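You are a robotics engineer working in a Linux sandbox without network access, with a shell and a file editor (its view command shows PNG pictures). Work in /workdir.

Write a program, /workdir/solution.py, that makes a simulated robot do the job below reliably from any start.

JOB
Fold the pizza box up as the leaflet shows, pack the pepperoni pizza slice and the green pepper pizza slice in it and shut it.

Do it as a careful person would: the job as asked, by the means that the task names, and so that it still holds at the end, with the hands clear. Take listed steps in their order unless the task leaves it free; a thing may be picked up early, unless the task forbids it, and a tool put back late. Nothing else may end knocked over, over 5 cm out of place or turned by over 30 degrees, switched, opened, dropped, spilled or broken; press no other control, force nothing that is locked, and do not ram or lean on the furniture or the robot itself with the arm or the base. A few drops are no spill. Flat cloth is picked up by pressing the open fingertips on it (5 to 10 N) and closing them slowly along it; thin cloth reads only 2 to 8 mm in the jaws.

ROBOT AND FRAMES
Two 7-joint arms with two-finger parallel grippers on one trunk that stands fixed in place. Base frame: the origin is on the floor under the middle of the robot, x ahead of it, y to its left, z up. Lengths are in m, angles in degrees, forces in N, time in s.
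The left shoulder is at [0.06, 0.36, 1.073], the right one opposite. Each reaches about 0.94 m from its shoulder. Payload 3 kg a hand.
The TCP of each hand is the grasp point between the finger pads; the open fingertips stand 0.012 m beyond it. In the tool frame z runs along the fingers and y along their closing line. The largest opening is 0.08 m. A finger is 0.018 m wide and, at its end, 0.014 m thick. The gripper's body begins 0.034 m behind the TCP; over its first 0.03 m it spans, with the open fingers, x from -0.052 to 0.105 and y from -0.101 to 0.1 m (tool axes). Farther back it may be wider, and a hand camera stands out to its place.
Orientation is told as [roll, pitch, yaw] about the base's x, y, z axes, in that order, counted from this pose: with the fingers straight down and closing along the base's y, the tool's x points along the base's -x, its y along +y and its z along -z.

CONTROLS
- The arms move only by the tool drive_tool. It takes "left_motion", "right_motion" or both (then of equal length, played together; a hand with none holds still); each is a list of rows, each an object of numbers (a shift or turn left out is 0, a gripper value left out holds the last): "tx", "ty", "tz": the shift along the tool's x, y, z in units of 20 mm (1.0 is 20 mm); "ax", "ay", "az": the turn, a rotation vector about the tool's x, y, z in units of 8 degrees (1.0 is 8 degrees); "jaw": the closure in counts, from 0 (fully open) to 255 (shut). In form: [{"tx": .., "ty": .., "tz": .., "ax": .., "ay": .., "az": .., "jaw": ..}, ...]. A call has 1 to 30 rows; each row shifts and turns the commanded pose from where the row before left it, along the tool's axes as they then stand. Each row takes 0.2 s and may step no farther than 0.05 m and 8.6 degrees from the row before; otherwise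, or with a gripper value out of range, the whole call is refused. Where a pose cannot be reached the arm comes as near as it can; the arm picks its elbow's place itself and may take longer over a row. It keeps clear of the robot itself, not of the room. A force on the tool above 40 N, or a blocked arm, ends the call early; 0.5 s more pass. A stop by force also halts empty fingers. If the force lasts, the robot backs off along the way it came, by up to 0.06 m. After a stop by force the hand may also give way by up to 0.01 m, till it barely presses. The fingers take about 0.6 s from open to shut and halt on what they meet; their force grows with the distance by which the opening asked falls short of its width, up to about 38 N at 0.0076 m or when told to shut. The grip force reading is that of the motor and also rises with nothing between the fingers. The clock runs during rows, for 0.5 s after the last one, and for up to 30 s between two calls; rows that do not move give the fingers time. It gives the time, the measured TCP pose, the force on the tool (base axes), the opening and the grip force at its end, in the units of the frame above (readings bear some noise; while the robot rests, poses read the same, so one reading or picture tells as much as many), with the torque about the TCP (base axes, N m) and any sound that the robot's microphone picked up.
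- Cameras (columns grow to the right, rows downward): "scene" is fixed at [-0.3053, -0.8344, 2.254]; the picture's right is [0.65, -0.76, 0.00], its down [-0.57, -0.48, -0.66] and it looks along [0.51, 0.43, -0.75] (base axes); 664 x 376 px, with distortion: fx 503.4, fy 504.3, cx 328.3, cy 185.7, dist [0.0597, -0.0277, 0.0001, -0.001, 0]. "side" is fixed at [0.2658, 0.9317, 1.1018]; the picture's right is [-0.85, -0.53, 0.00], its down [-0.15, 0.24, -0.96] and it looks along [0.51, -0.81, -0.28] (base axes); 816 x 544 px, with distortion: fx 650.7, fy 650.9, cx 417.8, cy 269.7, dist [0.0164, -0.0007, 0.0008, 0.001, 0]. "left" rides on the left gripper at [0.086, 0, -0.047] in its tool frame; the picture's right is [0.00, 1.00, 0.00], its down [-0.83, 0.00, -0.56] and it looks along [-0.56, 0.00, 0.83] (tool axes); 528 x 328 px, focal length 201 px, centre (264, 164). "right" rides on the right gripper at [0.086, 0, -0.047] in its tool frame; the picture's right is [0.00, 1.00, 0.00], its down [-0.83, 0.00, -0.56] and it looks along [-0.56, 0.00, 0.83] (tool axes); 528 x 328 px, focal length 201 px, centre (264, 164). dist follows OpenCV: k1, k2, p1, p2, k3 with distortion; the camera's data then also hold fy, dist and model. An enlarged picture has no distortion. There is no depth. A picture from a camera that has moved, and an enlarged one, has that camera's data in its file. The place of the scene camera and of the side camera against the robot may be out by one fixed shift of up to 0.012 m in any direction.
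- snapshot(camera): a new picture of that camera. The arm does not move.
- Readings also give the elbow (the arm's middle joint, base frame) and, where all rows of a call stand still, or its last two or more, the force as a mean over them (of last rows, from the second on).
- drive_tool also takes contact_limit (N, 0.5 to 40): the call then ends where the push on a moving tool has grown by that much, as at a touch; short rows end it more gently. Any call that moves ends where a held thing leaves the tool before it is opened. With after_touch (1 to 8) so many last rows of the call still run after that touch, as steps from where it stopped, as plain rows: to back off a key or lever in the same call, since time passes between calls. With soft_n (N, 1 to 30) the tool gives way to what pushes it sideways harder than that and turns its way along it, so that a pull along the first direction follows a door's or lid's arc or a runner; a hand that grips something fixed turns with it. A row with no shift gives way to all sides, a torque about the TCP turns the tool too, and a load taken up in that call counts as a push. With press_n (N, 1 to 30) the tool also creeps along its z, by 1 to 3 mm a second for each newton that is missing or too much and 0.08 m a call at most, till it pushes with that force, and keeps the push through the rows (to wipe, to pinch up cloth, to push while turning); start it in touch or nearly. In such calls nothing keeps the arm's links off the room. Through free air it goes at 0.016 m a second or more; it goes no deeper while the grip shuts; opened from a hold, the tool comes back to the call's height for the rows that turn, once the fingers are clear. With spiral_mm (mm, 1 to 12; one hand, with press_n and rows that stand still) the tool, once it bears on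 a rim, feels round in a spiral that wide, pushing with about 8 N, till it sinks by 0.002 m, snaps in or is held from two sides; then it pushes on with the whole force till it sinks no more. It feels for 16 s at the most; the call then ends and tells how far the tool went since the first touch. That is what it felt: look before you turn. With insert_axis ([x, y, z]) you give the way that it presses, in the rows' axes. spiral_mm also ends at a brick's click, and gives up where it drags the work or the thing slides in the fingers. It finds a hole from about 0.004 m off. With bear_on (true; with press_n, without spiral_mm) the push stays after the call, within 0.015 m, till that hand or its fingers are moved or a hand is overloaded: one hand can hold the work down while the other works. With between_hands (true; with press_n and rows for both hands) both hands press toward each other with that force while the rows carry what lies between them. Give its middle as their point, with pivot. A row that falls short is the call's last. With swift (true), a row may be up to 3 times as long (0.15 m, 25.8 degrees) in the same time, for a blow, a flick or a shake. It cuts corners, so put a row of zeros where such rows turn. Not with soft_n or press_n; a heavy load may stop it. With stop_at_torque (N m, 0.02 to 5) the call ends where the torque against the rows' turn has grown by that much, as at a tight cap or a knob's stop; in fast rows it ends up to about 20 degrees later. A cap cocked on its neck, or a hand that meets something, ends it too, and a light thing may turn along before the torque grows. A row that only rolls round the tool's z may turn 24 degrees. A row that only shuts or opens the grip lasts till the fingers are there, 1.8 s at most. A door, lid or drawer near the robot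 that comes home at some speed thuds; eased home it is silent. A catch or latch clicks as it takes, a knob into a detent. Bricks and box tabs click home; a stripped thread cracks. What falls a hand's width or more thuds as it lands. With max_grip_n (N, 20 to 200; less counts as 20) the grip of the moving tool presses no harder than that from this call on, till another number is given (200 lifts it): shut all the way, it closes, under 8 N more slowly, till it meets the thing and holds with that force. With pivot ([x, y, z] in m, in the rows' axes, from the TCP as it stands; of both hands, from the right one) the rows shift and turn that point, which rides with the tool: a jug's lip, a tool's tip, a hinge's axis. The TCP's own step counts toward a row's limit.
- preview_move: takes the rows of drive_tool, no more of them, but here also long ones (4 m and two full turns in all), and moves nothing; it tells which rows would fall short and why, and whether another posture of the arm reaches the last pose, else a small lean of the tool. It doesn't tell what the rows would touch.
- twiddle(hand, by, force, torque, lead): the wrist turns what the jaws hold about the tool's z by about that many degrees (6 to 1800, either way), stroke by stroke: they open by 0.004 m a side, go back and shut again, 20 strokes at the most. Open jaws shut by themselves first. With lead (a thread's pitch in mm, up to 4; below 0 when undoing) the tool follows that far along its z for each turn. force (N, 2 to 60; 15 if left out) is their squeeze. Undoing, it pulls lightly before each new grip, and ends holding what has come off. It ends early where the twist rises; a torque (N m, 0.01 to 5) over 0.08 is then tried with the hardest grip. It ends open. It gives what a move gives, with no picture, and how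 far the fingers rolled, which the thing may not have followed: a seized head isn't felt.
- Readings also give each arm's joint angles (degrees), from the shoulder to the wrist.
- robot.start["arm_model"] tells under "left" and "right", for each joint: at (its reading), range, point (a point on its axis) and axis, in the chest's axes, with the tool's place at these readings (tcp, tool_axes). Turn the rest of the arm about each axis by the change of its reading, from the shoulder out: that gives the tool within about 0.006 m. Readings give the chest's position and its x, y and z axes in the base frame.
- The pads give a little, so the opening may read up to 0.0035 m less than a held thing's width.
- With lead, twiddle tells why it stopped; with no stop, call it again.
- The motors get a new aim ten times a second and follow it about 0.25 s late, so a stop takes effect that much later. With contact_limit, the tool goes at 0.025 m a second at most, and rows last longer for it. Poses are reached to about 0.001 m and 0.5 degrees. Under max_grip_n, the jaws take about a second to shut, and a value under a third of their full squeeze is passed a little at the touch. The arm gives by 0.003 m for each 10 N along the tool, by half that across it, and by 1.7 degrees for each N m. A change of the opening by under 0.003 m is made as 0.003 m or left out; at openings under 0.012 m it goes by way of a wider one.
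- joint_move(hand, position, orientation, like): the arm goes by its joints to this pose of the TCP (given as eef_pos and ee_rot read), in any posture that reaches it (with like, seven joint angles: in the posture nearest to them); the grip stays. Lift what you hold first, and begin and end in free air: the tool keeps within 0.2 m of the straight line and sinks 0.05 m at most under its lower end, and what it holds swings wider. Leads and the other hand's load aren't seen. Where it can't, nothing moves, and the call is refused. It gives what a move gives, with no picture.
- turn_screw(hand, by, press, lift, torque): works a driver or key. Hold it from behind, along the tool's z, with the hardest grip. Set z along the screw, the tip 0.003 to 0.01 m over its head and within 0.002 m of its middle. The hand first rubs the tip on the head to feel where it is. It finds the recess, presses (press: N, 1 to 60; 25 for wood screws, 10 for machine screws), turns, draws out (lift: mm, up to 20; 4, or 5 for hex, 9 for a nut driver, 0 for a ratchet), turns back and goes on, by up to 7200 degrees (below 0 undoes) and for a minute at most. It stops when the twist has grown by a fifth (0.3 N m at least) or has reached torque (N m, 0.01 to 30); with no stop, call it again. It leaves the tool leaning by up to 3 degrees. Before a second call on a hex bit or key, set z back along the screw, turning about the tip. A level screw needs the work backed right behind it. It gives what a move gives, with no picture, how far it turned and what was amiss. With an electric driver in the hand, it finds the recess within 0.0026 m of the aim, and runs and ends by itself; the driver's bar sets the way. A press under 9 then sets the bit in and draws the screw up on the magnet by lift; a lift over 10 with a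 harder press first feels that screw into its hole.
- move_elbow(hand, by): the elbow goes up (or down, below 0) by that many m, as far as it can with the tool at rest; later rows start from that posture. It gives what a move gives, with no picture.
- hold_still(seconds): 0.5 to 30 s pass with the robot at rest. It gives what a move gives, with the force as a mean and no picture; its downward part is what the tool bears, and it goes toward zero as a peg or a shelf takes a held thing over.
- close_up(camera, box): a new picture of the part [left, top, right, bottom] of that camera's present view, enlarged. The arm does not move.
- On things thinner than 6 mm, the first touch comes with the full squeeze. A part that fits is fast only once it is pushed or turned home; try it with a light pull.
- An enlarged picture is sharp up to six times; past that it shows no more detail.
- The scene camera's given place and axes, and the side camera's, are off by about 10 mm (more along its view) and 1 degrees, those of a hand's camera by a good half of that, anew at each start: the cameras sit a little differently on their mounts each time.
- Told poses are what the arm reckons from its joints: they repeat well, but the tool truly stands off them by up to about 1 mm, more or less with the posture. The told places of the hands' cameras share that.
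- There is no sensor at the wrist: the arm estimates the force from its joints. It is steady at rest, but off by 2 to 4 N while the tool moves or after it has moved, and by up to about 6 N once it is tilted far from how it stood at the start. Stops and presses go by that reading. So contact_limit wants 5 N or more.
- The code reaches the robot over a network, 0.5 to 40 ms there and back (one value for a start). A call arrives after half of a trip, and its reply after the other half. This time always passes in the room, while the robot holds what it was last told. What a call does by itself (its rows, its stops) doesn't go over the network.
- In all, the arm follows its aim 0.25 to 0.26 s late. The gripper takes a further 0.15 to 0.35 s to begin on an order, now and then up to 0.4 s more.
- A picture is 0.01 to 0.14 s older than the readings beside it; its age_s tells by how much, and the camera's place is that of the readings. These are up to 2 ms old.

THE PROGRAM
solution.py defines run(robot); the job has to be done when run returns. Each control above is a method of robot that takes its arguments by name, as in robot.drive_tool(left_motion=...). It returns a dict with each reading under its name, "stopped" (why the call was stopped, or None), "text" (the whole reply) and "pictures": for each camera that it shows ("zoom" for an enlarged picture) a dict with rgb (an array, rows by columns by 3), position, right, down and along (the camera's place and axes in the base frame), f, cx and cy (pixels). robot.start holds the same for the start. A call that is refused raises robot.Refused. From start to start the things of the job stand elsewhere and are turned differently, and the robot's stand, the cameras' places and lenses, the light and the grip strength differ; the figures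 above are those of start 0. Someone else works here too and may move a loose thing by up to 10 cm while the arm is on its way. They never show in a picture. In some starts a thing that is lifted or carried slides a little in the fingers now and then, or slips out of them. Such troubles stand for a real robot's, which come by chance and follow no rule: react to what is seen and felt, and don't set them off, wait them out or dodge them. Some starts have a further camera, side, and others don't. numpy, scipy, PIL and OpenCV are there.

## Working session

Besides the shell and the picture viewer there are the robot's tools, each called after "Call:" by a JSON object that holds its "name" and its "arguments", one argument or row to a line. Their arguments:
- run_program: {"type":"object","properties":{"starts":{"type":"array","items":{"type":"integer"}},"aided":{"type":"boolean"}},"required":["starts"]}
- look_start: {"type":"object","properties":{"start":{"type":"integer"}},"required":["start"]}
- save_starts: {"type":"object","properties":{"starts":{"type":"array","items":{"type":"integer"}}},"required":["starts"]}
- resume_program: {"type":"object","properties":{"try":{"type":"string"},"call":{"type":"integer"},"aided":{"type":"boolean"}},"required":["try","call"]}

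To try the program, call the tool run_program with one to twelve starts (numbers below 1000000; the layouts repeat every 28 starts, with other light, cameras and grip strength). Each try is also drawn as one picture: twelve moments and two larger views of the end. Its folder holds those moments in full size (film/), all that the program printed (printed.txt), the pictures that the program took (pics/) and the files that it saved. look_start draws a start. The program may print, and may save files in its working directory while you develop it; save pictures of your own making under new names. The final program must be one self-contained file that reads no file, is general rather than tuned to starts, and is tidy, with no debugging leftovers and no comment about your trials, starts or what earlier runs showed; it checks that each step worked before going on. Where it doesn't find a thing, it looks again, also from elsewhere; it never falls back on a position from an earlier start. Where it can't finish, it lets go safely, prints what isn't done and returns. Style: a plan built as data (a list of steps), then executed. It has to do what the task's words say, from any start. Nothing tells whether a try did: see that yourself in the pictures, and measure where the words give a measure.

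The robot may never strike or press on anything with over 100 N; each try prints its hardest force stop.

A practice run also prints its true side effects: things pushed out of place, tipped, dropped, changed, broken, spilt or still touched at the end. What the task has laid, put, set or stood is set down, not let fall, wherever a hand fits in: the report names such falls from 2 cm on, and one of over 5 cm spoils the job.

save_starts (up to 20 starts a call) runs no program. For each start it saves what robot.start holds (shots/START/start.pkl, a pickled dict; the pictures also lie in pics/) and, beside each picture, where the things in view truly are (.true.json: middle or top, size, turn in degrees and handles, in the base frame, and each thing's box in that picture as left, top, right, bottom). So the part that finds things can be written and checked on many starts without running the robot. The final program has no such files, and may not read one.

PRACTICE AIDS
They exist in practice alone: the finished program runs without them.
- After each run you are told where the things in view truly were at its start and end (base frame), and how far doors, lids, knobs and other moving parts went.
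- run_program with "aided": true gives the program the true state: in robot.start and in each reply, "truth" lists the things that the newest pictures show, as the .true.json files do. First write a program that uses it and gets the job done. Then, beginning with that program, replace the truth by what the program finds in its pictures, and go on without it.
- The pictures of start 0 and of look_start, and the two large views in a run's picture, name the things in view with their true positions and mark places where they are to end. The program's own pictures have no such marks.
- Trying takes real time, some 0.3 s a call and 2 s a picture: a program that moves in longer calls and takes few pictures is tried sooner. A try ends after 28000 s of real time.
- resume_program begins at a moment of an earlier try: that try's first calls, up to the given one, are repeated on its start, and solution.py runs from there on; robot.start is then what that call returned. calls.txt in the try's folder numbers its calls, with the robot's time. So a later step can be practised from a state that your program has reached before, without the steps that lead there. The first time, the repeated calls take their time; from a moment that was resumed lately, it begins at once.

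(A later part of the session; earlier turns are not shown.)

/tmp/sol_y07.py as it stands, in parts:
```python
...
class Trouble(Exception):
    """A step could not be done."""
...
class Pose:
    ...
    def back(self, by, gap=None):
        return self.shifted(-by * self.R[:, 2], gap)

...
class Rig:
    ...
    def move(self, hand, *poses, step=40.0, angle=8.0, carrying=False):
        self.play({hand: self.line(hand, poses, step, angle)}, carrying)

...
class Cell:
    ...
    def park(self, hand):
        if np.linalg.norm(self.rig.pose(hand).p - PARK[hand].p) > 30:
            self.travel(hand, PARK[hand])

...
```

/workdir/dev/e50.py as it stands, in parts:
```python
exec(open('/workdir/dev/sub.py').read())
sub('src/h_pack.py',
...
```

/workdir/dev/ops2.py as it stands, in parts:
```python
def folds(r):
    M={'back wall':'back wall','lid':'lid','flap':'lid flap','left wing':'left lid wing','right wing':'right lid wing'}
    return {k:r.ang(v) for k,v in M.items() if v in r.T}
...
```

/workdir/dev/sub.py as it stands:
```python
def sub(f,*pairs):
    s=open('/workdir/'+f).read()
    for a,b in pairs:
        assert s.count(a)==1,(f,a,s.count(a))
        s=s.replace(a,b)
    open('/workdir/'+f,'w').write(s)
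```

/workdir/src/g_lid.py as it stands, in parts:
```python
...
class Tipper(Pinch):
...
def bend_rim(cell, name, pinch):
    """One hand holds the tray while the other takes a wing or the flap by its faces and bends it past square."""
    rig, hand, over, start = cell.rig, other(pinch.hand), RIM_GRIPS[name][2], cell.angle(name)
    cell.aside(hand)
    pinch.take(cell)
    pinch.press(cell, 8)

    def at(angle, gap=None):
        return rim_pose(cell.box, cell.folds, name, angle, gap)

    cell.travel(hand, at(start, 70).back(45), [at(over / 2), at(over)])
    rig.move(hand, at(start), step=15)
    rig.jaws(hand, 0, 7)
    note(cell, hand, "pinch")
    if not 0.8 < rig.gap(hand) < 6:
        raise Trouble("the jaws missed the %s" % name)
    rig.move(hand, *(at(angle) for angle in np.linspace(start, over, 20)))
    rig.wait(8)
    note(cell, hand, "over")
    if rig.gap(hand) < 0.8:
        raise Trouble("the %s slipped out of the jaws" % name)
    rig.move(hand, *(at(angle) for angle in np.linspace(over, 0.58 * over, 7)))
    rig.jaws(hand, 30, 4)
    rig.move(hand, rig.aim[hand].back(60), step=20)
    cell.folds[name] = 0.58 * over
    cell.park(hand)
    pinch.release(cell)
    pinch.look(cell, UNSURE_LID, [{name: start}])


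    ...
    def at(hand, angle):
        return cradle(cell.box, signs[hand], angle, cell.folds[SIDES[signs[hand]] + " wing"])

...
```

```bash
cd /workdir; sed -n 66,113p runs/136_start1011/log.txt; cat src/d_cell.py
```

```text
LOOK 339 l [663. 125.  -5.] moved 11.4 err [12.1  1.7  0.1] [69 15]  | 
INJECT 349 release 947 3/5
Could not raise the back wall and the lid: injected.
STATE 356 raise the back wall and the lid
MERIT [149. 164. 130. 137. 140.]
LOOK 358 l [664. 125.  -5.] moved 1.5 err [0.6 0.4 0.1] [164   0] bwall=34 lid=-2 | bwall=34
STATE 358 bend the lid's flap
SLIDE [664.2 125.3  -4.9] -> [669.5 133.5   3.4] [674.7 141.8  11.7] [680. 150.  20.] right -1 -90
JOINT 360 right 7 [ 65.  59. -47.  65.  41.  72. 116.]
MERIT [ 3 11 17 11]
LOST 362 right [73 28] bwall=34
Could not bend the lid's flap: the box is not where it was.
STATE 369 bend the lid's flap
MERIT [149. 144. 136. 107. 119.]
LOOK 371 l [664. 125.  -5.] moved 0.4 err [0.7 0.1 0.1] [149   0] bwall=34 lid=-2 | bwall=34
STATE 371 bend the lid's flap
SLIDE [664.3 125.   -4.9] -> [669.5 133.3   3.4] [674.8 141.7  11.7] [680. 150.  20.] right -1 -90
MERIT [ 5 18 17 18]
LOOK 375 r [674. 126.  -5.] moved 10.5 err [10.6  2.2  0.3] [72 27] bwall=34 lid=-2 | bwall=34
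Could not bend the lid's flap: the box has been moved.
STATE 387 bend the lid's flap
MERIT [159. 157. 147. 126. 137.]
LOOK 389 l [674. 124.  -5.] moved 2.0 err [ 0.7  0.5 -0.3] [159   0] bwall=34 lid=-2 | bwall=34
STATE 389 bend the lid's flap
SLIDE [674.3 124.4  -4.7] -> [676.2 132.9   3.5] [678.1 141.5  11.8] [680. 150.  20.] right -1 -90
JOINT 391 right 7 [ 63.  60. -46.  61.  41.  74. 116.]
MERIT [ 19  21 -68   4]
LOOK 393 r [675. 127.  -4.] moved 2.7 err [ 0.8  2.8 -0.1] [73 26] bwall=34 lid=-2 | bwall=34
MERIT [26 26 26 26]
LOOK 405 r [681. 151.  20.] moved 1.3 err [ 0.9  2.4 -0. ] [74 24] bwall=34 lid=-2 | bwall=34
MERIT [13 13 13 13]
LOOK 409 r [681. 149.  20.] moved 2.1 err [-0.1  1.   0.2] [61 24] bwall=34 lid=-2 | bwall=34
JOINT 413 left 7 [ -74.   33.   50.  109.   28.   81. -206.]
INJECT 419 bend_rim 1470 2/7
Could not bend the lid's flap: injected.
STATE 432 bend the lid's flap
MERIT [144. 140. 132. 132. 132.]
LOOK 434 l [681. 147.  20.] moved 2.3 err [ 0.9 -0.3 -0. ] [144   0] bwall=38 | bwall=38 flap=66
STATE 434 bend the lid's flap
MERIT [13 13 13 13]
LOOK 438 r [679. 148.  20.] moved 2.0 err [-0.1  1.   0.2] [61 24] bwall=38 | bwall=38
JOINT 442 left 7 [ -65.   25.   42.  110.   32.   82. -205.]
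Could not bend the lid's flap: the jaws missed the flap.
STATE 458 bend the lid's flap
MERIT [134. 148. 140. 140. 140.]
LOOK 460 l [680. 146.  20.] moved 2.5 err [ 1.1 -0.6 -0. ] [148   0] bwall=37 lid=-2 | bwall=37 flap=66
Not done: bend the lid's flap; bend the lid's right wing; bend the lid's left wing; pack one slice; pack the other slice; swing the lid over with its wings inside; shut the lid with its flap inside.
TIMES 762 77 {'joint_move': 122, 'njoint_move': 65, 'snapshot': 29, 'nsnapshot': 53, 'drive_tool': 402, 'ndrive_tool': 335, 'hold_still': 67, 'nhold_still': 13}


LOCAL = Frame((0, 0, 0), 0.0)
SLICES = ("green pepper", "pepperoni")
LID = ("back wall", "lid")
MATCH = 0.45
PARK = {"left": Pose((400, 500, 1100), DOWN, 80), "right": Pose((400, -500, 1100), DOWN, 80)}
SURVEY = {"left": Pose((520, 280, 1130), grip(0, (V, 18)), 80), "right": Pose((520, -220, 1130), grip(0, (V, 18)), 80)}

# Corners of the gripper's body, its camera and the wrist, in tool axes.
HULL = np.array([(x, y, z) for xs, ys, zs in (((-31, 31), (-103, 0, 103), (-34, -108)), ((108,), (-17, 17), (-48, -81)), ((-53,), (0,), (-43,)),
                                              ((-55, 55), (0,), (-200, -270)), ((0,), (-55, 55), (-200, -270)))
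                 for x in xs for y in ys for z in zs], float)


def hull(pose):
    half = (80 if pose.gap is None else pose.gap) / 2 + 14
    return pose.p + np.vstack([(0, -half, 12), (0, half, 12), HULL]) @ pose.R.T


def hand_parts(pose, gap):
    """The corners of a gripper's body and of each of its fingers."""
    finger = np.array([(x, gap / 2 + y, z) for x in (-11, 11) for y, z in ((-2, 14), (18, 14), (-2, -25), (45, -25))])
    return [pose.p + part @ pose.R.T for part in (HULL, finger, finger * (1, -1, 1))]


def outline(box, folds, spacing=40.0):
    """Points along the edges of all panels."""
    return np.vstack([place(frame, np.vstack([[(*p, 0) for p in PANELS[name][3]], *rim(PANELS[name][3], spacing)[0]]))
                      for name, frame in panels(box, folds).items()])


class Cell:
    """The robot with what it knows of the table: where the box lies, how far it is folded, and where there is room."""

    def __init__(self, robot):
        self.rig = Rig(robot)
        self.mounts = {hand: np.zeros(6) for hand in HANDS}
        self.calibrated = set()
        self.box, self.folds, self.room, self.hold, self.mishandled = None, {}, None, None, False
        # Where each slice was last seen, those in the box, the one that is on its way there, and the place that the first one left free.
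        self.slices, self.packed, self.astray, self.vacated = {}, [], None, None

    def shoot(self, hand):
        picture = self.rig.call("snapshot", camera=hand)["pictures"][hand]
        shot = Shot(hand, picture, self.rig.pose(hand).p)
        if self.room:
            shot.bare = np.uint8(self.room.bare(self.view(shot)))
        for each in HANDS:
            for part in hand_parts(self.rig.pose(each), self.rig.gap(each)):
                if ((part - shot.origin) @ shot.axes[:, 2]).min() > 10:
                    cv2.fillConvexPoly(shot.bare, cv2.convexHull(np.int32(self.view(shot).project(part))), 0)
        return shot

    def view(self, shot):
        return shot.corrected(self.mounts[shot.hand])

    def top(self, shape={}):
        """The height of the box's highest edge."""
        return TABLE + 30 if self.box is None else max(outline(self.box, {**self.folds, **shape})[:, 2].max(), TABLE + 30)

    def aloft(self, hand, pose, level):
        """A pose above a given one, over a level and far enough from the shoulder and from tall things for the hand to turn."""
        pose = pose.shifted(Z * max(0, level - hull(pose)[:, 2].min()))
        pose = pose.shifted(U * max(0, CRAMPED + 50 - self.rig.arms[hand].span(pose.p, pose.R[:, 2])))
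        return pose.shifted(-U * np.clip(125 - self.room.clearance(pose.p), 0, 90)) if self.room else pose

    def travel(self, hand, pose, then=(), swivel=15.0):
        """Goes over everything on the table to a pose, in a posture that can go on to further poses."""
        rig, level = self.rig, self.top() + 25
        for extra in (0, 40, 90, 150):
            start, end = (self.aloft(hand, each, level + extra) for each in (rig.aim[hand], pose))
            first = rig.arms[hand].posture(start, near=np.array(rig.read[hand + "_joint angles"], float))[0]
            angles, miss = rig.postures(hand, [end, pose, *then], swivel)
            way = [hull(Pose(*rig.arms[hand].forward(first + (angles[0] - first) * k)[2:])) for k in np.linspace(0, 1, 12)]
            if np.min(way, axis=(0, 1))[2] > level - 12:
                break
        if miss > 3:
            raise Trouble("a pose was out of reach")
        if np.linalg.norm(start.p - rig.aim[hand].p) > 1:
            rig.move(hand, rig.aim[hand].shifted(Z * (start.p - rig.aim[hand].p)), start)
        try:
            rig.swing(hand, end, angles[0])
        except rig.robot.Refused:
            rig.move(hand, end)
        if np.linalg.norm(end.p - pose.p) > 1 or pose.gap is not None and abs(pose.gap - rig.gap(hand)) > 3:
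            rig.move(hand, pose.shifted(Z * (end.p - pose.p)), pose, step=25)

    def park(self, hand):
        if np.linalg.norm(self.rig.pose(hand).p - PARK[hand].p) > 30:
            self.travel(hand, PARK[hand])

    def aside(self, hand):
        """Makes sure that a hand is out of the other's way."""
        if np.linalg.norm((self.rig.pose(hand).p - self.box.origin)[:2]) < 330:
            self.park(hand)

    def overviews(self):
        """Pictures of the whole table by both hands, from one pair of places after another."""
        for shift in ((0, 0, 0), (60, -110, 0), (-40, 130, 30)):
            for hand in HANDS[::1 if shift[1] > 0 else -1]:
                self.travel(hand, SURVEY[hand].shifted(vec(*shift)))
            yield [self.view(self.shoot(hand)) for hand in HANDS]

    def survey(self):
        """Finds the box, the slices and the free room, from as many places as it takes."""
        shots = []
        for pair in self.overviews():
            shots += pair
            self.box = self.find_box(pair)
            for name in SLICES:
                found, score = best_of(find_slice(shot, name, vec(720, -100, TABLE + BOARD + SLICE), 420) for shot in pair)
                if score > MATCH:
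                    self.slices[name] = found
            if len(shots) > 2 and self.box is not None and len(self.slices) == len(SLICES):
                self.room = Room(shots, self.box, self.slices.values())
                return
        raise Trouble("the box or a slice is not to be seen")

    def relocate(self, shapes):
        """Measures the box anew, and searches the table for it if it is not where it was."""
        overviews = self.overviews()
        while True:
            try:
                return self.inspect("left", None, shapes)
            except Trouble:
                pair = next(overviews, None)
                if pair is None:
                    raise
                self.box = self.find_box(pair) or self.box

    def find_box(self, shots):
        """The box wherever it lies, or None."""
        best = (40, None)
        for half in (0, 180):
            guess = search_box(shots, self.folds, np.arange(450, 950, 16), np.arange(-400, 650, 16), half + np.arange(-90, 90, 6))
            for shot in shots:
                box, _, _, fits = fit_box([shot], np.zeros(6), guess, self.folds, calibrate=True, reaches=(14, 6, 3))
                good, wrong = sum(fits.values())
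                best = max(best, (good - 5 * wrong, box), key=lambda each: each[0])
        return best[1]

    def calibrate(self, hand):
        """Finds how a hand's camera sits on its mount, from pictures of the box taken while the hand turns on the spot."""
        if self.calibrated:
            self.overlook(other(hand), 1)
        self.park(other(hand))
        spot = vec(*self.box.point(0, 30, 0)[:2], self.top() + 170)
        shoulder = self.rig.arms[hand].points[1] * (1, 1, 0) + spot * Z
        while self.rig.arms[hand].spare(spot, -Z) < 40 or self.room.clearance(spot) < 125:
            spot += 0.02 * (shoulder - spot)
        yaws = (-190, -80, 30) if hand == "left" else (170, 60, -50)
        poses = [Pose(spot, grip(yaw), 80) for yaw in yaws]
        self.travel(hand, poses[0], poses[1:])
        shots = [self.shoot(hand)]
        for pose in poses[1:]:
            self.rig.move(hand, pose, angle=20)
            shots.append(self.shoot(hand))
        for y in (-170, 170):
            pose = Pose(vec(min(spot[0], 540), spot[1] + y, spot[2] + 30), grip(0), 80)
            if self.rig.arms[hand].spare(pose.p, -Z) > 20:
                self.rig.move(hand, pose)
                shots.append(self.shoot(hand))
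        loose = slack(self.folds)
        for guess, unsure in ((lambda: self.box, (2, 0.2) if self.calibrated else (60, 20)), (lambda: self.find_box(shots) or self.box, (60, 20))):
            box, folds, mount, fits = fit_box(shots, np.zeros(6), guess(), self.folds, loose, True, (16, 8, 4, 2), unsure)
            if trusty(fits, 200):
                self.box, self.folds, self.mounts[hand] = box, folds, mount
                self.calibrated.add(hand)
                return
        raise Trouble("the %s camera does not make out the box" % hand)

    def look(self, hand, loose=None, shapes=()):
        """Measures the box and its loose folds with a hand's camera. Of other shapes that it may have, one is taken if it fits clearly better."""
        shot, known, near = self.shoot(hand), self.box, np.arange(-120, 121, 8.0)

        def fit(shape, far, reaches=(12, 6, 3, 2)):
            folds, guess = {**self.folds, **shape}, known
            if far:
                guess = search_box([self.view(shot)], folds, known.origin[0] + near, known.origin[1] + near, known.yaw + np.arange(-40, 41, 4))
            free = {**slack(folds), **(loose or {}), **dict.fromkeys(shape, 12.0)}
            box, folds, _, fits = fit_box([shot], self.mounts[hand], guess, folds, free, False, reaches, (60, 20) if far else (4, 1.5))
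            doubt = 8 + sum((folds[name] - angle) ** 2 for name, angle in shape.items()) / 50 if shape else 0
            return sum(fits.values()) @ (1, -2) - doubt, box, folds, fits

        tries, spoilt = [], self.astray or self.mishandled  # A fallen slice or a half-made fold spoils part of the outline.
        for far in (False, True):
            tries += [fit({}, far, (4, 3, 2))] + [fit(shape, far) for shape in ({}, *shapes)]
            _, box, folds, self.fits = max(tries, key=lambda each: each[0])
            if len(tries) > 2: print("MERIT", np.array([each[0] for each in tries]).round())
            if trusty(self.fits, 30) or far and spoilt and trusty(self.fits, 60, 0.45):
                self.box, self.folds = box, folds
                return
        raise Trouble("the box is not where it was")

    def overlook(self, hand, e, loose=None, shapes=()):
        """Looks down on the box from over its front (e = -1) or back (e = 1) end, where its place shows best."""
        self.travel(hand, self.within(hand, self.box.pose((0, 60 * e, 150), grip(-90 * e), gap=80)))
        self.look(hand, loose, shapes)

    def inspect(self, hand, loose=None, shapes=()):
        """Looks at the box from above its side, where the lid's angle shows best."""
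        s = 1 if hand == "left" else -1
        self.aside(other(hand))
        eye = self.box.pose((s * 110, 40, max(240, *(self.top(shape) - TABLE + 30 for shape in ({}, *shapes)))), grip(90 + 90 * s), gap=80)
        self.travel(hand, self.within(hand, eye))
        self.look(hand, loose, shapes)

    def within(self, hand, pose):
        """A pose as near to a given one as the hand's reach and the tall things let it be."""
        arm = self.rig.arms[hand]
        for _ in range(40):
            if arm.spare(pose.p, pose.R[:, 2]) > 30 and self.room.clearance(hull(pose)).min() > 15:
                break
            pose = pose.shifted(0.012 * (arm.points[1] - pose.p) * (1, 1, 0))
        return pose

    def angle(self, *names):
        return sum(self.folds.get(name, 0.0) for name in names)


def slack(folds):
    """The folds that shift a little by themselves: a raised lid, and raised sides and their open ears till the front wall holds them."""
    angle = Counter(folds)
    sides = [name for name in PANELS if name.endswith("side") and angle[name] > 10 and angle["front wall"] < 78]
    ears = [name for name in PANELS if PANELS[name][0] in sides and angle[PANELS[name][0]] > 60 and angle[name] < 10]
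    return {**dict.fromkeys(sides + [name for name in LID if angle["back wall"] > 10], 2.0), **dict.fromkeys(ears, 4.0)}


def other(hand):
    return HANDS[1 - HANDS.index(hand)]


def trusty(fits, least, share=0.15):
    good, wrong = sum(fits.values())
    return good >= least and wrong <= share * good
```

```bash
cd /workdir; cat src/c_see.py; cat src/b_box.py
```

```text
class Shot:
    """A picture of a hand's camera. Its tone is 0 on the blue table, about 0.5 on grey things and 1 on the card."""

    def __init__(self, hand, picture, tcp):
        self.hand, self.tcp, self.f = hand, tcp, picture["f"]
        self.origin = 1000 * np.array(picture["position"], float)
        self.axes = Rotation.from_matrix(np.c_[picture["right"], picture["down"], picture["along"]]).as_matrix()
        self.centre = vec(picture["cx"], picture["cy"]) - 0.5
        self.rgb = np.asarray(picture["rgb"], np.float32)
        soft = cv2.GaussianBlur(self.rgb, (0, 0), 0.8) + 6
        warmth = np.log(soft[..., 0] / soft[..., 2])
        blue = (warmth < -0.15) & (soft[..., 2] > 60)
        self.tone = (warmth - (np.median(warmth[blue]) if blue.sum() > 500 else -0.38)) / 0.76
        self.step = self.rgb[..., 0] - self.rgb[..., 2]
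        self.bare = np.ones(self.tone.shape, np.uint8)

    def corrected(self, mount, sag=np.zeros(6)):
        """This picture, with the camera shifted and turned on its mount, and the hand off its told pose by a sag."""
        shot, lean = copy.copy(self), turn(sag[3:], 1.0)
        shot.origin = self.tcp + sag[:3] + lean @ (self.origin + self.axes @ mount[:3] - self.tcp)
        shot.axes = lean @ self.axes @ turn(mount[3:], 1.0)
        return shot

    def project(self, points):
        seen = (points - self.origin) @ self.axes
        return self.centre + self.f * seen[..., :2] / np.maximum(seen[..., 2:], 1e-3)

    @staticmethod
    def sample(image, pixels, outside=0.5):
        flat = np.clip(pixels, -9, 9999).reshape(-1, 2).astype(np.float32)
        flat = np.pad(flat, ((0, -len(flat) % 1024), (0, 0))).reshape(-1, 1024, 2)
        values = cv2.remap(image, flat, None, cv2.INTER_LINEAR, borderValue=(outside,) * 3)
        return values.reshape(-1, *image.shape[2:])[:pixels.size // 2].reshape(*pixels.shape[:-1], *image.shape[2:])


def rim(outline, spacing):
    """Points along an outline, each with the direction of its edge."""
    points, ways = [], []
    for a, b in zip(outline, outline[1:] + outline[:1]):
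        a, b = vec(*a, 0), vec(*b, 0)
        length = np.linalg.norm(b - a)
        n = int(length / spacing + 0.4)
        points += [a + (b - a) * (k + 0.5) / n for k in range(n)]
        ways += [(b - a) / length] * n
    return np.array(points), np.array(ways)


RIMS = {name: rim(outline, 7.0) for name, (_, _, _, outline) in PANELS.items()}


def place(frame, points):
    return frame.origin + points @ frame.axes.T


def match_outline(shot, box, folds, reach):
    """Pairs points on the outline of the box as it should look with the card-to-table edges within some pixels of them."""
    frames = panels(box, folds)
    cover = np.zeros(3 * np.array(shot.tone.shape), np.uint8)
    corners = {}
    for name, frame in frames.items():
        solid = np.array([(u, v, z) for z in (0, CARD) for u, v in PANELS[name][3]], float)
        corners[name] = np.clip(shot.project(place(frame, solid)), -3000, 3000)
        for face in np.split(corners[name], 2):
            cv2.fillPoly(cover, [np.int32(face * 48)], 1, shift=4)
    steps = np.arange(-reach - 4, reach + 4.1, 0.5)
    matches = []
    for name, frame in frames.items():
        points, ways = RIMS[name]
        low, high = (shot.project(place(frame, points + Z * z)) for z in (0, CARD))
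        along = shot.project(place(frame, points + ways)) - low
        normal = along[:, ::-1] * (1, -1) / (np.linalg.norm(along, axis=1)[:, None] + 1e-9)
        normal *= np.sign(((low - corners[name].mean(axis=0)) * normal).sum(axis=1))[:, None]
        top = ((high - low) * normal).sum(axis=1) > 0
        pixel = np.where(top[:, None], high, low)
        free = sum(shot.sample(cover, 3 * (pixel + k * normal), 1) for k in (0.7, 1.5, 2.5, 5)) == 0
        lines = pixel[:, None] + steps[:, None] * normal[:, None]
        tone, step = shot.sample(shot.tone, lines), shot.sample(shot.step, lines, 0)
        edge = (np.minimum(tone[:, :-16], tone[:, 2:-14]) > 0.72) & (np.maximum(tone[:, 14:-2], tone[:, 16:]) < 0.3)
        edge &= shot.sample(shot.bare, lines[:, 8:-8], 0) > 0
        drop = (step[:, 7:-9] - step[:, 9:-7]) * edge / (1 + (steps[8:-8] / reach) ** 2)
        inside, outside = pixel - 2.5 * normal, pixel + 3 * normal
        wrong = free & (shot.sample(cover, 3 * inside, 0) > 0) & (shot.sample(shot.bare, outside, 0) > 0)
        wrong &= (shot.sample(shot.tone, inside) < 0.3) | (shot.sample(shot.tone, outside) > 0.85)
        found, offsets = free & (drop.max(axis=1) > 5), []
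        for profile, k in zip(step[found], drop[found].argmax(axis=1) + 8):
            fall = np.maximum(profile[k - 4:k + 4] - profile[k - 3:k + 5], 0) ** 2
            offsets.append(fall @ (steps[k - 4:k + 4] + 0.25) / fall.sum())
        matches.append((name, (points + np.outer(top, Z * CARD))[found], pixel[found] + normal[found] * np.array(offsets)[:, None],
                        normal[found], wrong.sum()))
    return matches


def fit_box(shots, mount, box, folds, loose=None, calibrate=False, reaches=(12, 6, 3, 2), unsure=(60, 20)):
    """Fits the box's place to one camera's pictures; with it the loose folds (name: how unsure) and, if asked, the mount.

    Gives the box, its folds, the mount, and for each panel how many outline points fit and how many are plainly wrong.
    """
    loose = loose or {}
    stands = [next(k for k, other in enumerate(shots) if np.linalg.norm(other.tcp - shot.tcp) < 3) for shot in shots]
    stands = np.unique(stands, return_inverse=True)[1]
    start = np.r_[box.origin[:2], box.yaw, [folds.get(name, 0.0) for name in loose], mount, np.zeros(6 * stands.max() + 6)]
    spread = np.r_[unsure[0], unsure, list(loose.values()), vec(6, 6, 6, 0.6, 0.6, 0.6) * (1 if calibrate else 1e-3),
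                   [0.4, 0.4, 0.6, 0.2, 0.2, 0.1] * (stands.max() + 1)]

    def unpack(x):
        x = start + x * spread
        sixes = x[3 + len(loose):].reshape(-1, 6)
        views = [shot.corrected(sixes[0], sixes[1 + k]) for shot, k in zip(shots, stands)]
        return Frame((*x[:2], box.origin[2]), x[2]), {**folds, **dict(zip(loose, x[3:]))}, sixes[0], views

    def misses(x, matches):
        at, bent, _, views = unpack(x)
        frames = panels(at, bent)
        return [(name, ((view.project(place(frames[name], points)) - pixels) * normals).sum(axis=1), wrong)
                for view, found in zip(views, matches) for name, points, pixels, normals, wrong in found]

    def cost(x, matches, scale):
        miss = np.concatenate([each for _, each, _ in misses(x, matches)])
        return np.r_[np.sign(miss) * np.sqrt(np.log1p((miss / scale) ** 2)), x]

    x = np.zeros(len(start))
    for reach in reaches:
        at, bent, _, views = unpack(x)
        matches = [match_outline(view, at, bent, reach) for view in views]
        x = least_squares(cost, x, args=(matches, reach / 4), method="lm", max_nfev=8 * len(x)).x
    fits = {name: np.zeros(2, int) for name in PANELS}
    for name, miss, wrong in misses(x, matches):
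        fits[name] += (np.abs(miss) < 1.2).sum(), wrong
    return (*unpack(x)[:3], fits)


def search_box(shots, folds, xs, ys, yaws):
    """The place on a grid at which the box covers the most card and the least table, with table all round it."""
    flat = Frame((0, 0, 0), 0)
    inner, plan = [], np.zeros((800, 800), np.uint8)
    for name, (_, _, _, outline) in PANELS.items():
        frame, points = panel(flat, name, folds), rim(outline, 45.0 if name != "wall top" else 999.0)[0].reshape(-1, 3)
        middle = vec(*np.mean(outline, axis=0), 0)
        inner += list(place(frame, points + 10 * (middle - points) / np.linalg.norm(middle - points, axis=1)[:, None]))
        cv2.fillPoly(plan, [np.int32(place(frame, np.array([(*p, 0) for p in outline]))[:, :2] + 400)], 1)
    ring = max(cv2.findContours(cv2.dilate(plan, np.ones((25, 25))), cv2.RETR_EXTERNAL, cv2.CHAIN_APPROX_NONE)[0], key=len)[::30, 0] - 400.0
    points = np.vstack([inner, np.c_[ring, np.zeros(len(ring))]])
    weights = np.r_[np.ones(len(inner)), -0.5 * np.ones(len(ring))] / len(inner)
    maps = [cv2.GaussianBlur(np.float32(shot.tone > 0.75) - np.float32(shot.tone < 0.25), (0, 0), 2) for shot in shots]
    grid = np.array([(x, y, TABLE) for x in xs for y in ys])
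    best = []
    for yaw in yaws:
        placed = grid[:, None] + points @ turn(Z, yaw).T
        score = sum(shot.sample(image, shot.project(placed), 0) for shot, image in zip(shots, maps)) @ weights
        best.append((score.max(), Frame(grid[score.argmax()], yaw)))
    return max(best, key=lambda each: each[0])[1]


def top_view(shot, image, frame, us, vs, outside):
    """A picture as it lies on a level plane: rows along the frame's u, columns along its v."""
    u, v = np.meshgrid(us, vs, indexing="ij")
    return shot.sample(image, shot.project(place(frame, np.dstack([u, v, 0 * u]))), outside)


HUES = np.float32([(0, 1, 0), (1.5, -1.5, 0), (0, 0.7, -0.7)])


def slice_pattern(name, step):
    """The top of a slice in a dark margin: cheese, four toppings in a zigzag, sauce and crust."""
    image = np.full((121, 273, 3), (140, 105, 65), np.float32)
    image[7:114, 7:266] = 190, 80, 55
    image[7:114, 7:222] = 245, 235, 165
    image[14:107, 234:258] = 228, 172, 95
    for k in range(4):
        if name == "pepperoni":
            cv2.circle(image, (42 + 50 * k, 60 + 17 * (-1) ** k), 25, (185, 80, 78), -1)
        else:
            cv2.circle(image, (42 + 50 * k, 60 - 17 * (-1) ** k), 23, (95, 110, 55), 6)
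    frame = (np.arange(-(half // step), half // step + 1) * step * 2 + 2 * half for half in (30, 68))
    rows, columns = (np.int32(each) for each in frame)
    return np.ascontiguousarray(cv2.GaussianBlur(image, (0, 0), 1.5 * step)[rows][:, columns])


def find_slice(shot, name, around, radius):
    """The axes of a slice whose top is level with a point and within a distance of it, and how well it matches (0 to 1)."""
    best, image = (-1.0, Frame(around, 0.0)), cv2.transform(shot.rgb, HUES)
    for step, turns in ((2.5, np.arange(0, 360, 6)), (1.0, np.arange(-4.5, 5, 1.5))):
        pattern, guess = cv2.transform(slice_pattern(name, step), HUES), best[1]
        us, vs = (np.arange(-(radius // step) - n // 2, radius // step + n // 2 + 1) * step for n in pattern.shape[:2])
        best, margin = (-1.0, guess), round(7 / step)
        cheese = np.s_[margin:-margin, margin:-4 * margin]
        for angle in turns:
            frame = Frame(guess.origin, guess.yaw + angle)
            view = top_view(shot, image, frame, us, vs, 0)
            scores = sum(cv2.matchTemplate(view[part], pattern[part], cv2.TM_CCOEFF_NORMED) for part in (np.s_[:], cheese)) / 2
            spot = np.unravel_index(scores.argmax(), scores.shape)
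            if scores[spot] > best[0]:
                best = (scores[spot], Frame(frame.point(*(vec(*spot) - radius // step) * step, 0), frame.yaw))
        radius = 8
    return best[1], float(best[0])


def find_fallen(shot, name, around, radius, last):
    """The same for a slice that may lie aslant, or on a wall of the box, or about as it was last seen."""
    image = cv2.transform(shot.rgb, HUES)

    def features(picture, step):
        margin = round(7 / step)
        parts = [(part - part.mean(axis=(0, 1))).ravel() for part in (picture, picture[margin:-margin, margin:-4 * margin])]
        return np.concatenate([part / (np.linalg.norm(part) + 1) for part in parts]) / np.sqrt(2)

    def refined(frame, step):
        pattern = cv2.transform(slice_pattern(name, step), HUES)
        us, vs = (np.arange(1 - n, n) * step / 2 for n in pattern.shape[:2])

        def seen(by):
            return features(cv2.GaussianBlur(top_view(shot, image, frame.nudged(by), us, vs, 0), (0, 0), 1.5)[::2, ::2], step)

        def slopes(by):
            return np.transpose([seen(by + each) - seen(by - each) for each in np.eye(6) / 2])

        wanted = features(pattern, step)
        by = least_squares(lambda by: seen(by) - wanted, np.zeros(6), slopes, x_scale=8.0, max_nfev=25, ftol=1e-3).x
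        return frame.nudged(by), float(seen(by) @ wanted)

    guesses = [last] + [find_slice(shot, name, vec(*around[:2], TABLE + height), radius)[0] for height in (25, 45, 65)]
    rough = best_of(refined(guess.nudged(vec(0, 0, 0, pitch, 0, 0)), 4.0) for guess in guesses for pitch in (-25, 0, 25))[0]
    toppings, score = best_of(refined(each, 1.5) for each in (rough, rough.nudged(vec(0, -19, 0, 0, 0, 180))))
    return Frame(toppings.point(0, 0, -3), toppings.axes), score


def best_of(finds):
    return max(finds, key=lambda each: each[1])


class Room:
    """Where the table is free, seen from above. Low things are the board and the slices; all else counts as tall."""

    STEP, XS, YS = 5.0, np.arange(100, 1300, 5.0), np.arange(-800, 1100, 5.0)
    low = BOARD + SLICE + 4

    def __init__(self, shots, box, slices):
        level = Frame((0, 0, TABLE), 0.0)
        free = np.zeros((len(self.XS), len(self.YS)), np.uint8)
        for shot in shots:
            blue = np.float32((shot.tone < 0.25) & (shot.rgb[..., 2] > 70))
            free |= top_view(shot, blue, level, self.XS, self.YS, 0) > 0.5
        _, labels, sizes, _ = cv2.connectedComponentsWithStats(cv2.morphologyEx(free, cv2.MORPH_OPEN, np.ones((3, 3))))
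        free = np.uint8((labels > 0) & (sizes[labels, cv2.CC_STAT_AREA] > 0.15 * sizes[1:, cv2.CC_STAT_AREA].max()))
        fronts = self.XS[free.argmax(axis=0)][free.sum(axis=0) > 40]
        self.edge = float(np.percentile(fronts, 30))
        for _, _, _, outline in PANELS.values():
            corners = self.cells(place(box, np.array([(*p, 0) for p in outline], float)))
            cv2.fillPoly(free, [corners[:, ::-1].copy()], 1)
            cv2.polylines(free, [corners[:, ::-1].copy()], True, 1, 4)
        free[self.XS < self.edge + 20] = 1
        free = cv2.morphologyEx(free, cv2.MORPH_CLOSE, np.ones((4, 4)))
        low = np.zeros_like(free)
        for each in slices:
            cv2.line(low, *(tuple(map(int, self.cells(each.point(0, v, 0))[::-1])) for v in (-50, 50)), 1, 38)
        self.maps = [self.STEP * (cv2.distanceTransform(mask, cv2.DIST_L2, 5) - cv2.distanceTransform(1 - mask, cv2.DIST_L2, 5))
                     for mask in (free, free | low)]

    def cells(self, points):
        return np.int32(np.round((points[..., :2] - (self.XS[0], self.YS[0])) / self.STEP))

    def clearance(self, points):
        """How far each point is from the things on the table."""
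        cells = np.clip(self.cells(points), 0, (len(self.XS) - 1, len(self.YS) - 1))
        anything, tall = (each[cells[..., 0], cells[..., 1]] for each in self.maps)
        height = points[..., 2] - TABLE
        return np.minimum(np.maximum(anything, 3 * (height - self.low)), tall + 0.2 * height)

    def bare(self, shot):
        """The pixels of a picture whose rays pass the other things by and end on free table."""
        rows, columns = np.indices(shot.tone.shape)
        rays = np.dstack([columns - shot.centre[0], rows - shot.centre[1], np.full(rows.shape, shot.f)]) @ shot.axes.T
        ends, passing = (shot.origin + rays * (z - shot.origin[2]) / np.minimum(rays[..., 2:], -1) for z in (TABLE, TABLE + BOARD))
        return (np.minimum(self.clearance(ends), self.clearance(passing)) > 14) & (ends[..., 0] > self.edge + 8)


TABLE, CARD, BOARD, SLICE = 740.0, 3.0, 12.0, 14.0


def mirrored(half):
    return half + [(-u, v) for u, v in reversed(half)]


# The flat blank in the box's axes. Each panel: its parent, a point on its crease, the way it extends, its outline.
PANELS = {
    "base": (None, (0, 0), None, mirrored([(91.5, -96.5), (91.5, 96.5)])),
    "front wall": ("base", (0, -96.5), -V, mirrored([(93, -96.5), (93, -144.5)])),
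    "wall top": ("front wall", (0, -144.5), -V, mirrored([(89, -144.5), (89, -151.3)])),
    "inner wall": ("wall top", (0, -151.3), -V,
                   mirrored([(89, -151.3), (86, -198), (66, -198), (64, -200.8), (32, -200.8), (30, -198)])),
    "back wall": ("base", (0, 96.5), V, mirrored([(93, 96.5), (93, 144.7)])),
    "lid": ("back wall", (0, 144.7), V, mirrored([(87, 144.7), (87, 327.7)])),
    "flap": ("lid", (0, 327.7), V, mirrored([(82, 327.7), (70.3, 366.8)])),
}
for SIGN, NAME in ((-1, "left"), (1, "right")):
    for PART, PARENT, CREASE, WAY, OUTLINE in (
            ("side", "base", (91.5, 0), SIGN * U, [(91.5, -93.2), (139.5, -93.2), (139.5, 93.2), (91.5, 93.2)]),
            ("front ear", NAME + " side", (115, -93.2), -V, [(95, -93.2), (137.5, -93.2), (137.5, -133.5), (127.8, -153.5), (95, -153.5)]),
            ("back ear", NAME + " side", (115, 93.2), V, [(95, 93.2), (137.5, 93.2), (137.5, 128.2), (127.6, 148.2), (95, 148.2)]),
            ("wing", "lid", (87, 240), SIGN * U,
             [(87, 148), (97, 153), (106, 160), (114, 170), (121, 182), (126.7, 195), (126.7, 304.7), (87, 320)])):
        PANELS[NAME + " " + PART] = (PARENT, (SIGN * CREASE[0], CREASE[1]), WAY, [(SIGN * u, v) for u, v in OUTLINE])


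def panel(box, name, folds):
    """The axes that carry the flat blank's coordinates of a panel to where it stands with these folds."""
    parent, crease, way, _ = PANELS[name]
    if parent is None:
        return box
    return panel(box, parent, folds).turned(vec(*crease, 1.5), np.cross(way, Z), folds.get(name, 0.0))


def panels(box, folds):
    frames = {None: box}
    for name, (parent, crease, way, _) in PANELS.items():
        frames[name] = frames[parent].turned(vec(*crease, 1.5), vec(way[1], -way[0], 0), folds[name]) if folds.get(name) else frames[parent]
    del frames[None]
    return frames
```

```bash
cd /workdir; python3 - <<'E'
exec(open('/workdir/dev/sub.py').read())
sub('src/g_lid.py',
('''        raise Trouble("the %s slipped out of the jaws" % name)
    rig.move(hand, *(at(angle) for angle in np.linspace(over, 0.58 * over, 7)))
''','''        raise Trouble("the %s slipped out of the jaws" % name)
    cell.folds[name] = 0.58 * over
    rig.move(hand, *(at(angle) for angle in np.linspace(over, 0.58 * over, 7)))
'''),
('''    rig.move(hand, rig.aim[hand].back(60), step=20)
    cell.folds[name] = 0.58 * over
    cell.park(hand)
''','''    rig.move(hand, rig.aim[hand].back(60), step=20)
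    cell.park(hand)
'''))
E
cat src/h_pack.py
```

```text
PLACES = (45.0, -31.0)
OVER_WALL, SUNK, WIDTH = 76.0, 3.0, 54.0


class Clasp:
    """The right hand's light hold on a slice, by its long sides."""

    hand = "right"

    def __init__(self, yaw, along=0.0, lean=0.0, tilt=0.0):
        self.yaw, self.along, self.lean, self.tilt = yaw, along, lean, tilt
        self.name, self.rest = None, None

    def pose(self, where, up=0.0, gap=None):
        """The jaws across a slice, their lowest corner a little above what it lies on."""
        R = grip(self.yaw, (U, self.lean), (V, self.tilt))
        drop = (R @ (vec(0, 0, 12) - lowest(R, 66)))[2]
        return where.pose((0, self.along, drop + up + 2 - SLICE), R, gap=gap)

    def spare(self, cell, where, up=0.0):
        pose = self.pose(where, up)
        return cell.rig.arms[self.hand].spare(pose.p, pose.R[:, 2])

    def easy(self, cell, *places):
        """Whether the arm can come down on a slice and hold it like this at each of some places, with the wrist's roll clear of its stops."""
        low, high = cell.rig.arms[self.hand].range[6] + (8, -8)
        angles, miss = cell.rig.postures(self.hand, [self.pose(places[0], 170), *map(self.pose, places)])
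        return miss < 1 and all(low < q[6] < high for q in angles)

    def felt(self, cell):
        """Whether the jaws bear on something. The force is so light that a low reading is averaged with further ones."""
        readings = [cell.rig.squeeze(self.hand)]
        while np.mean(readings) < 0.9 and len(readings) < 3:
            cell.rig.wait(0.5)
            readings.append(cell.rig.squeeze(self.hand))
        return np.mean(readings) >= 0.35

    def take(self, cell, name, then):
        """Comes down over a slice and takes hold of it."""
        rig, seen = cell.rig, cell.slices[name]
        cell.travel(self.hand, self.pose(seen, 70, 66), [self.pose(seen), self.pose(then)])
        where, score = spot_slice(cell, name, seen.origin, 20)
        if score < MATCH or np.linalg.norm((where.origin - seen.origin)[:2]) > 12 or abs(wrap(where.yaw - seen.yaw)) > 10:
            raise Trouble("the %s slice has been moved" % name)
        rig.move(self.hand, self.pose(where, 25), step=20)
        rig.move(self.hand, self.pose(where, 4), step=6)
        rig.move(self.hand, rig.settle(self.hand, self.pose(where, 3))(self.pose(where)), step=2)
        cell.hold, self.name, self.rest = self, name, where
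        self.close(cell)
        return where

    def close(self, cell):
        """Closes till the jaws just bear on the slice. Jaws that chatter on it read too narrow and may let it slide, so they try again."""
        rig, aim, less = cell.rig, cell.rig.aim[self.hand], 0.7
        for tries in range(10):
            rig.jaws(self.hand, WIDTH + 9, 3)
            rig.jaws(self.hand, WIDTH - less, 4)
            rig.wait(1.0)
            rig.aim[self.hand] = Pose(aim.p, aim.R)
            note(cell, self.hand, "clasp %.1f %.1f" % (less, rig.squeeze(self.hand)))
            if not self.felt(cell):
                less += 0.15
            elif rig.gap(self.hand) > WIDTH - 1.4 or tries > 2:
                return
        raise Trouble("the jaws get no hold on the %s slice" % self.name)

    def draw(self, cell, goal):
        """Draws the slice along what it lies on."""
        cell.rig.move(self.hand, self.pose(self.rest, 2), self.pose(goal, 2), step=10)
        self.rest = goal

    def aloft(self, where):
        """Above a place, high enough to pass the box's walls even if the slice slides down."""
        return self.pose(where, TABLE + OVER_WALL + SLICE - where.origin[2])

    def sunk(self, cell):
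        """How far the slice has slid down in the jaws, by the hand's camera; None if it is neither seen nor felt there."""
        shot, tcp = cell.view(cell.shoot(self.hand)), cell.rig.pose(self.hand).p
        scores = {depth: find_slice(shot, self.name, tcp - depth * Z, 10)[1] for depth in range(0, 13, 3)}
        depth = max(scores, key=scores.get)
        print("SUNK", depth, np.round(100 * np.array(list(scores.values()))), "%.1f/%.1f" % (cell.rig.gap(self.hand), cell.rig.squeeze(self.hand)), slicerr(cell, self.name, Frame(tcp, 0)))
        return depth if scores[depth] > 0.35 or self.felt(cell) else None

    def lift(self, cell, most):
        """Lifts the slice straight up. Tells whether it sits well in the jaws; if it has slid down too far, it is put back."""
        aim = cell.rig.aim[self.hand]
        off = aim.shifted(8 * Z)
        cell.rig.play({self.hand: aim.towards(off, 4, 8) + off.towards(self.aloft(self.rest), 18, 8)})
        sunk = self.sunk(cell)
        if sunk is not None and sunk > most:
            self.put(cell)
        return sunk is not None and sunk <= most

    def carry(self, cell, goal):
        """Takes the lifted slice lengthwise over the box's side to above a goal. Tells whether it is still held."""
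        outside, over = np.abs(cell.box.local(self.rest.origin)).max() > 150, self.aloft(goal)
        beside = over.shifted(cell.box.way(outside * max(cell.box.local(self.rest.origin)[0], -170), 0, 0))
        cell.rig.move(self.hand, beside, over, step=35)
        note(cell, self.hand, "over %.1f" % cell.rig.squeeze(self.hand))
        self.rest = goal
        return self.felt(cell) or self.sunk(cell) is not None

    def set_down(self, cell):
        """Lowers the slice to its goal, or takes it back if it is stuck on the way. Empty jaws stay higher, as it may lie under them."""
        rig, low, cell.hold = cell.rig, self.pose(self.rest, SUNK), None
        cell.slices[self.name] = self.rest
        aim = rig.aim[self.hand]
        height = aim.p[2] - low.p[2]
        if height > 20:
            rig.move(self.hand, aim.shifted(45 * Z), low.shifted((height + 45) * Z), low.shifted(15 * Z), step=25)
        if height > 0 and self.felt(cell) and np.linalg.norm((rig.aim[self.hand].p - low.p)[:2]) < 10:
            rig.move(self.hand, low, step=5)

    def release(self, cell):
        self.set_down(cell)
        note(cell, self.hand, "down")
        cell.rig.jaws(self.hand, 60, 4)
        cell.rig.shift(self.hand, 65 * Z, step=20)

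    def put(self, cell):
        cell.rig.move(self.hand, self.pose(self.rest, 18), step=16)
        self.release(cell)


def square_clasp(where):
    """The clasp over a slice's middle that suits the wrist."""
    return Clasp(min((-90, 90), key=lambda yaw: abs(wrap(where.yaw + yaw - 40))))


def levelled(cell, where):
    """The axes of a slanting slice, turned toward level as far as the hand needs to reach it with its body over the box's walls."""
    normal = where.axes[:, 2]
    slant = np.cross(normal, Z) * np.degrees(np.arccos(normal[2])) / (np.hypot(*normal[:2]) + 1e-9)
    for share in np.linspace(0, 1, 11):
        frame = Frame(where.origin, turn(slant, share) @ where.axes)
        clasp = square_clasp(frame)
        if min(clasp.spare(cell, frame, up) for up in (0, 170)) > 15 and hull(clasp.pose(frame))[2:, 2].min() > TABLE + 52:
            break
    return frame


def spot_slice(cell, name, around, radius):
    """A slice near a point in a new picture, and how well it matches. It counts as lying flat unless it matches clearly better higher up."""
    shot = cell.view(cell.shoot(Clasp.hand))
    fallen, match = find_fallen(shot, name, around, radius, cell.slices[name])
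    levels = [BOARD] if match > MATCH and fallen.origin[2] > TABLE + SLICE + 5 else [BOARD, CARD]
    found, score = best_of(find_slice(shot, name, vec(*around[:2], TABLE + level + SLICE), radius) for level in levels)
    if np.abs(cell.box.local(found.origin)[:2]).max() < 90:
        found, score = find_slice(shot, name, vec(*found.origin[:2], TABLE + CARD + SLICE), 12)
    print("FALLEN", "%.2f %.2f" % (score, match), cell.box.local(fallen.origin), np.degrees(np.arcsin(fallen.axes[2, :2])))
    if match - 0.08 > max(score, MATCH) and (score < MATCH or fallen.origin[2] > found.origin[2] + 7):
        found, score = levelled(cell, fallen), match
    print("SLICE", name, found.origin, found.yaw, "%.2f" % score, slicerr(cell, name, found))
    return found, score


def sight_slice(cell, name):
    """Looks at a slice from nearby. If it is not there, looks round there, along the way to the box and in the box, from several sides."""
    hand, last = Clasp.hand, cell.slices[name].origin

    def look(spot, height, radius, back=0, swing=0):
        yaw = np.degrees(np.arctan2(*(spot - cell.rig.arms[hand].points[1])[1::-1])) + swing
        cell.travel(hand, cell.within(hand, Pose(Frame((*spot[:2], TABLE), yaw).point(-back, 0, height), grip(yaw), 80)))
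        found, score = spot_slice(cell, name, spot, radius)
        if score > MATCH:
            cell.slices[name] = found
        return score > MATCH

    box = cell.box.origin
    searches = [(last, 260, 200, 95), ((last + box) / 2, 290, 400, 120, 35), (box, 240, 200), (box, 240, 200, 30, 55), (last, 300, 450, 130, -35)]
    if not (look(last, 155, 60) or any(look(*search) and look(cell.slices[name].origin, 155, 40) for search in searches)):
        raise Trouble("the %s slice is not to be seen" % name)
    return cell.slices[name]


def fetch_slice(cell, name):
    """Takes a far slice by its near end with a leaning hand, and draws it along the board to where the hand can stand over it."""
    where, shoulder = cell.slices[name], cell.rig.arms[Clasp.hand].points[1]
    vacated = (cell.vacated or where).origin
    toward = (shoulder - where.origin) * (1, 1, 0)
    for share in np.linspace(0, 1, 11):
        goal = Frame(where.origin + share * (vacated - where.origin) * (1, 1, 0) + 22 * toward / np.linalg.norm(toward), where.yaw)
        if Clasp(90).spare(cell, goal) > 30:
            break
    near = np.sign(where.local(shoulder)[1])
    clasps = [Clasp(yaw * near, along * near, -lean * near, tilt)
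              for yaw, most in ((90, 35), (-90, 20)) for lean in range(10, most + 1, 5) for along in (25, 45) for tilt in (-6, 0, 6)]
    clasps.sort(key=lambda each: lack(each.spare(cell, where), 25, 5) + abs(each.lean) / 20 + abs(each.tilt) / 3 + abs(each.along) / 50)
    clasp = next((each for each in clasps if each.spare(cell, where) > 3 and each.easy(cell, where, goal)), clasps[0])
    print("FETCH", clasp.__dict__, clasp.spare(cell, where), goal.origin, Clasp(90).spare(cell, goal))
    clasp.take(cell, name, goal)
    clasp.draw(cell, goal)
    clasp.release(cell)


def free_slice(cell, name):
    """If a slipped slice lies against the board or on its edge, pushes it clear with fingertips that skim the board. Tells whether it did."""
    rig, hand = cell.rig, Clasp.hand
    shot = cell.view(cell.shoot(hand))
    lying = find_fallen(shot, name, cell.slices[name].origin, 20, cell.slices[name])[0]
    flat = Frame((*lying.origin[:2], TABLE), lying.yaw)
    taken, side = max((np.mean(top_view(shot, shot.tone, flat, s * np.arange(37, 52), np.arange(-14, 15), 0) > 0.3), s) for s in (1, -1))
    down = lying.origin[2] - WIDTH / 2 * abs(lying.axes[2, 0]) < TABLE + SLICE + 7.5
    print("HEMMED", "%.2f" % taken, side, "%.1f" % (lying.origin[2] - WIDTH / 2 * abs(lying.axes[2, 0]) - TABLE), np.degrees(np.arcsin(lying.axes[2, :2])), slicerr(cell, name, lying))
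    if taken < 0.15 or not down or np.abs(cell.box.local(flat.origin)).max() < 95:
        return False
    R = grip(min((0, 180), key=lambda yaw: abs(wrap(flat.yaw + yaw - 40))))
    things = [(cell.box, (110, 115))] + [(cell.slices[each], (42, 78)) for each in SLICES if each != name]
    for along, gap in ((20, 50), (0, 20), (-25, 10), (45, 10)):
        start = flat.pose((46 * side, along, BOARD), R, gap=gap)
        tips = [flat.point(46 * side, along + s * (gap / 2 + 7), 0) for s in (1, -1)]
        if all((np.abs(frame.local(tips)[:, :2]) > size).any(axis=1).all() for frame, size in things):
            cell.travel(hand, start.shifted(60 * Z), [start])
            rig.move(hand, start.shifted(10 * Z), step=20)
            corrected = rig.settle(hand, start.shifted(9 * Z))
            start = corrected(start.shifted((rig.touch(hand, start) + 0.7) * Z))
            note(cell, hand, "touched", flat.local(rig.pose(hand).p) - 12 * Z)
            rig.move(hand, start, start, start, start.shifted(flat.way(-50 * side, 0, 0)), step=5)
            note(cell, hand, "shoved", flat.local(rig.pose(hand).p) - 12 * Z)
            rig.move(hand, rig.aim[hand].shifted(flat.way(5 * side, 0, 40)), step=15)
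            cell.slices[name] = Frame(flat.point(-40 * side, 0, SLICE), flat.yaw)
            return True
    raise Trouble("there is no room for the fingers beside the %s slice" % name)


def slice_place(box, v, yaw=90):
    """Where a slice is to lie in the box, turned so that a clasp's jaws close along the box."""
    return Frame(box.point(0, v, CARD + SLICE + 0.7), box.yaw - yaw)


def pack_strokes(cell):
    return [(Clasp.hand, [Clasp(90).pose(slice_place(LOCAL, v))]) for v in PLACES[len(cell.packed):]]


def in_place(cell, where):
    """Whether a slice lies flat in the next place in the box. The first one has to leave room for the fingers that bring the second."""
    goal = slice_place(cell.box, PLACES[len(cell.packed)])
    off = np.abs([*cell.box.local(where.origin) - cell.box.local(goal.origin), wrap(2 * (where.yaw - goal.yaw)) / 2])
    print("PLACED", off)
    return (off < ((30, 25, 8, 25) if cell.packed else (30, 8, 8, 14))).all()


def lay_slice(cell, name):
    """Carries a slice to the next place in the box and looks where it has come to lie. Tells whether it stayed in the jaws on the way."""
    hand, clasp = Clasp.hand, square_clasp(cell.slices[name])
    goal = slice_place(cell.box, PLACES[len(cell.packed)], clasp.yaw)
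    most = 12 if cell.astray else 3  # A slice that has fallen may lie aslant, and then sits lower in the jaws from the first.
    where = clasp.take(cell, name, goal)
    cell.astray, cell.vacated = name, cell.vacated or where
    if not (clasp.lift(cell, most) and clasp.carry(cell, goal)):
        cell.hold = None
        return False
    clasp.put(cell)
    cell.rig.move(hand, clasp.pose(slice_place(cell.box, 10, clasp.yaw), 135, 80), step=20)
    cell.look(hand)
    found, score = spot_slice(cell, name, cell.box.origin, 70)
    cell.slices[name] = found if score > MATCH else where
    return True


def pack_slice(cell):
    """Lays the nearer of the slices that are left into the box, and sees that it lies there."""
    name = cell.astray or max((each for each in SLICES if each not in cell.packed), key=lambda each: Clasp(90).spare(cell, cell.slices[each]))
    cell.aside(other(Clasp.hand))
    for _ in range(4):
        where = sight_slice(cell, name)
        if cell.astray and free_slice(cell, name):
            continue
        if Clasp(90).spare(cell, where) > 5:
            break
        fetch_slice(cell, name)
    else:
        raise Trouble("the %s slice is not yet where the hand can take it" % name)
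    if not in_place(cell, cell.slices[name]) and not lay_slice(cell, name):
        print("The %s slice did not stay in the jaws." % name)
        return
    if not in_place(cell, cell.slices[name]):
        raise Trouble("the %s slice does not lie in its place in the box" % name)
    cell.packed, cell.astray = cell.packed + [name], None
    if len(cell.packed) == len(SLICES):
        cell.room.low = BOARD
```

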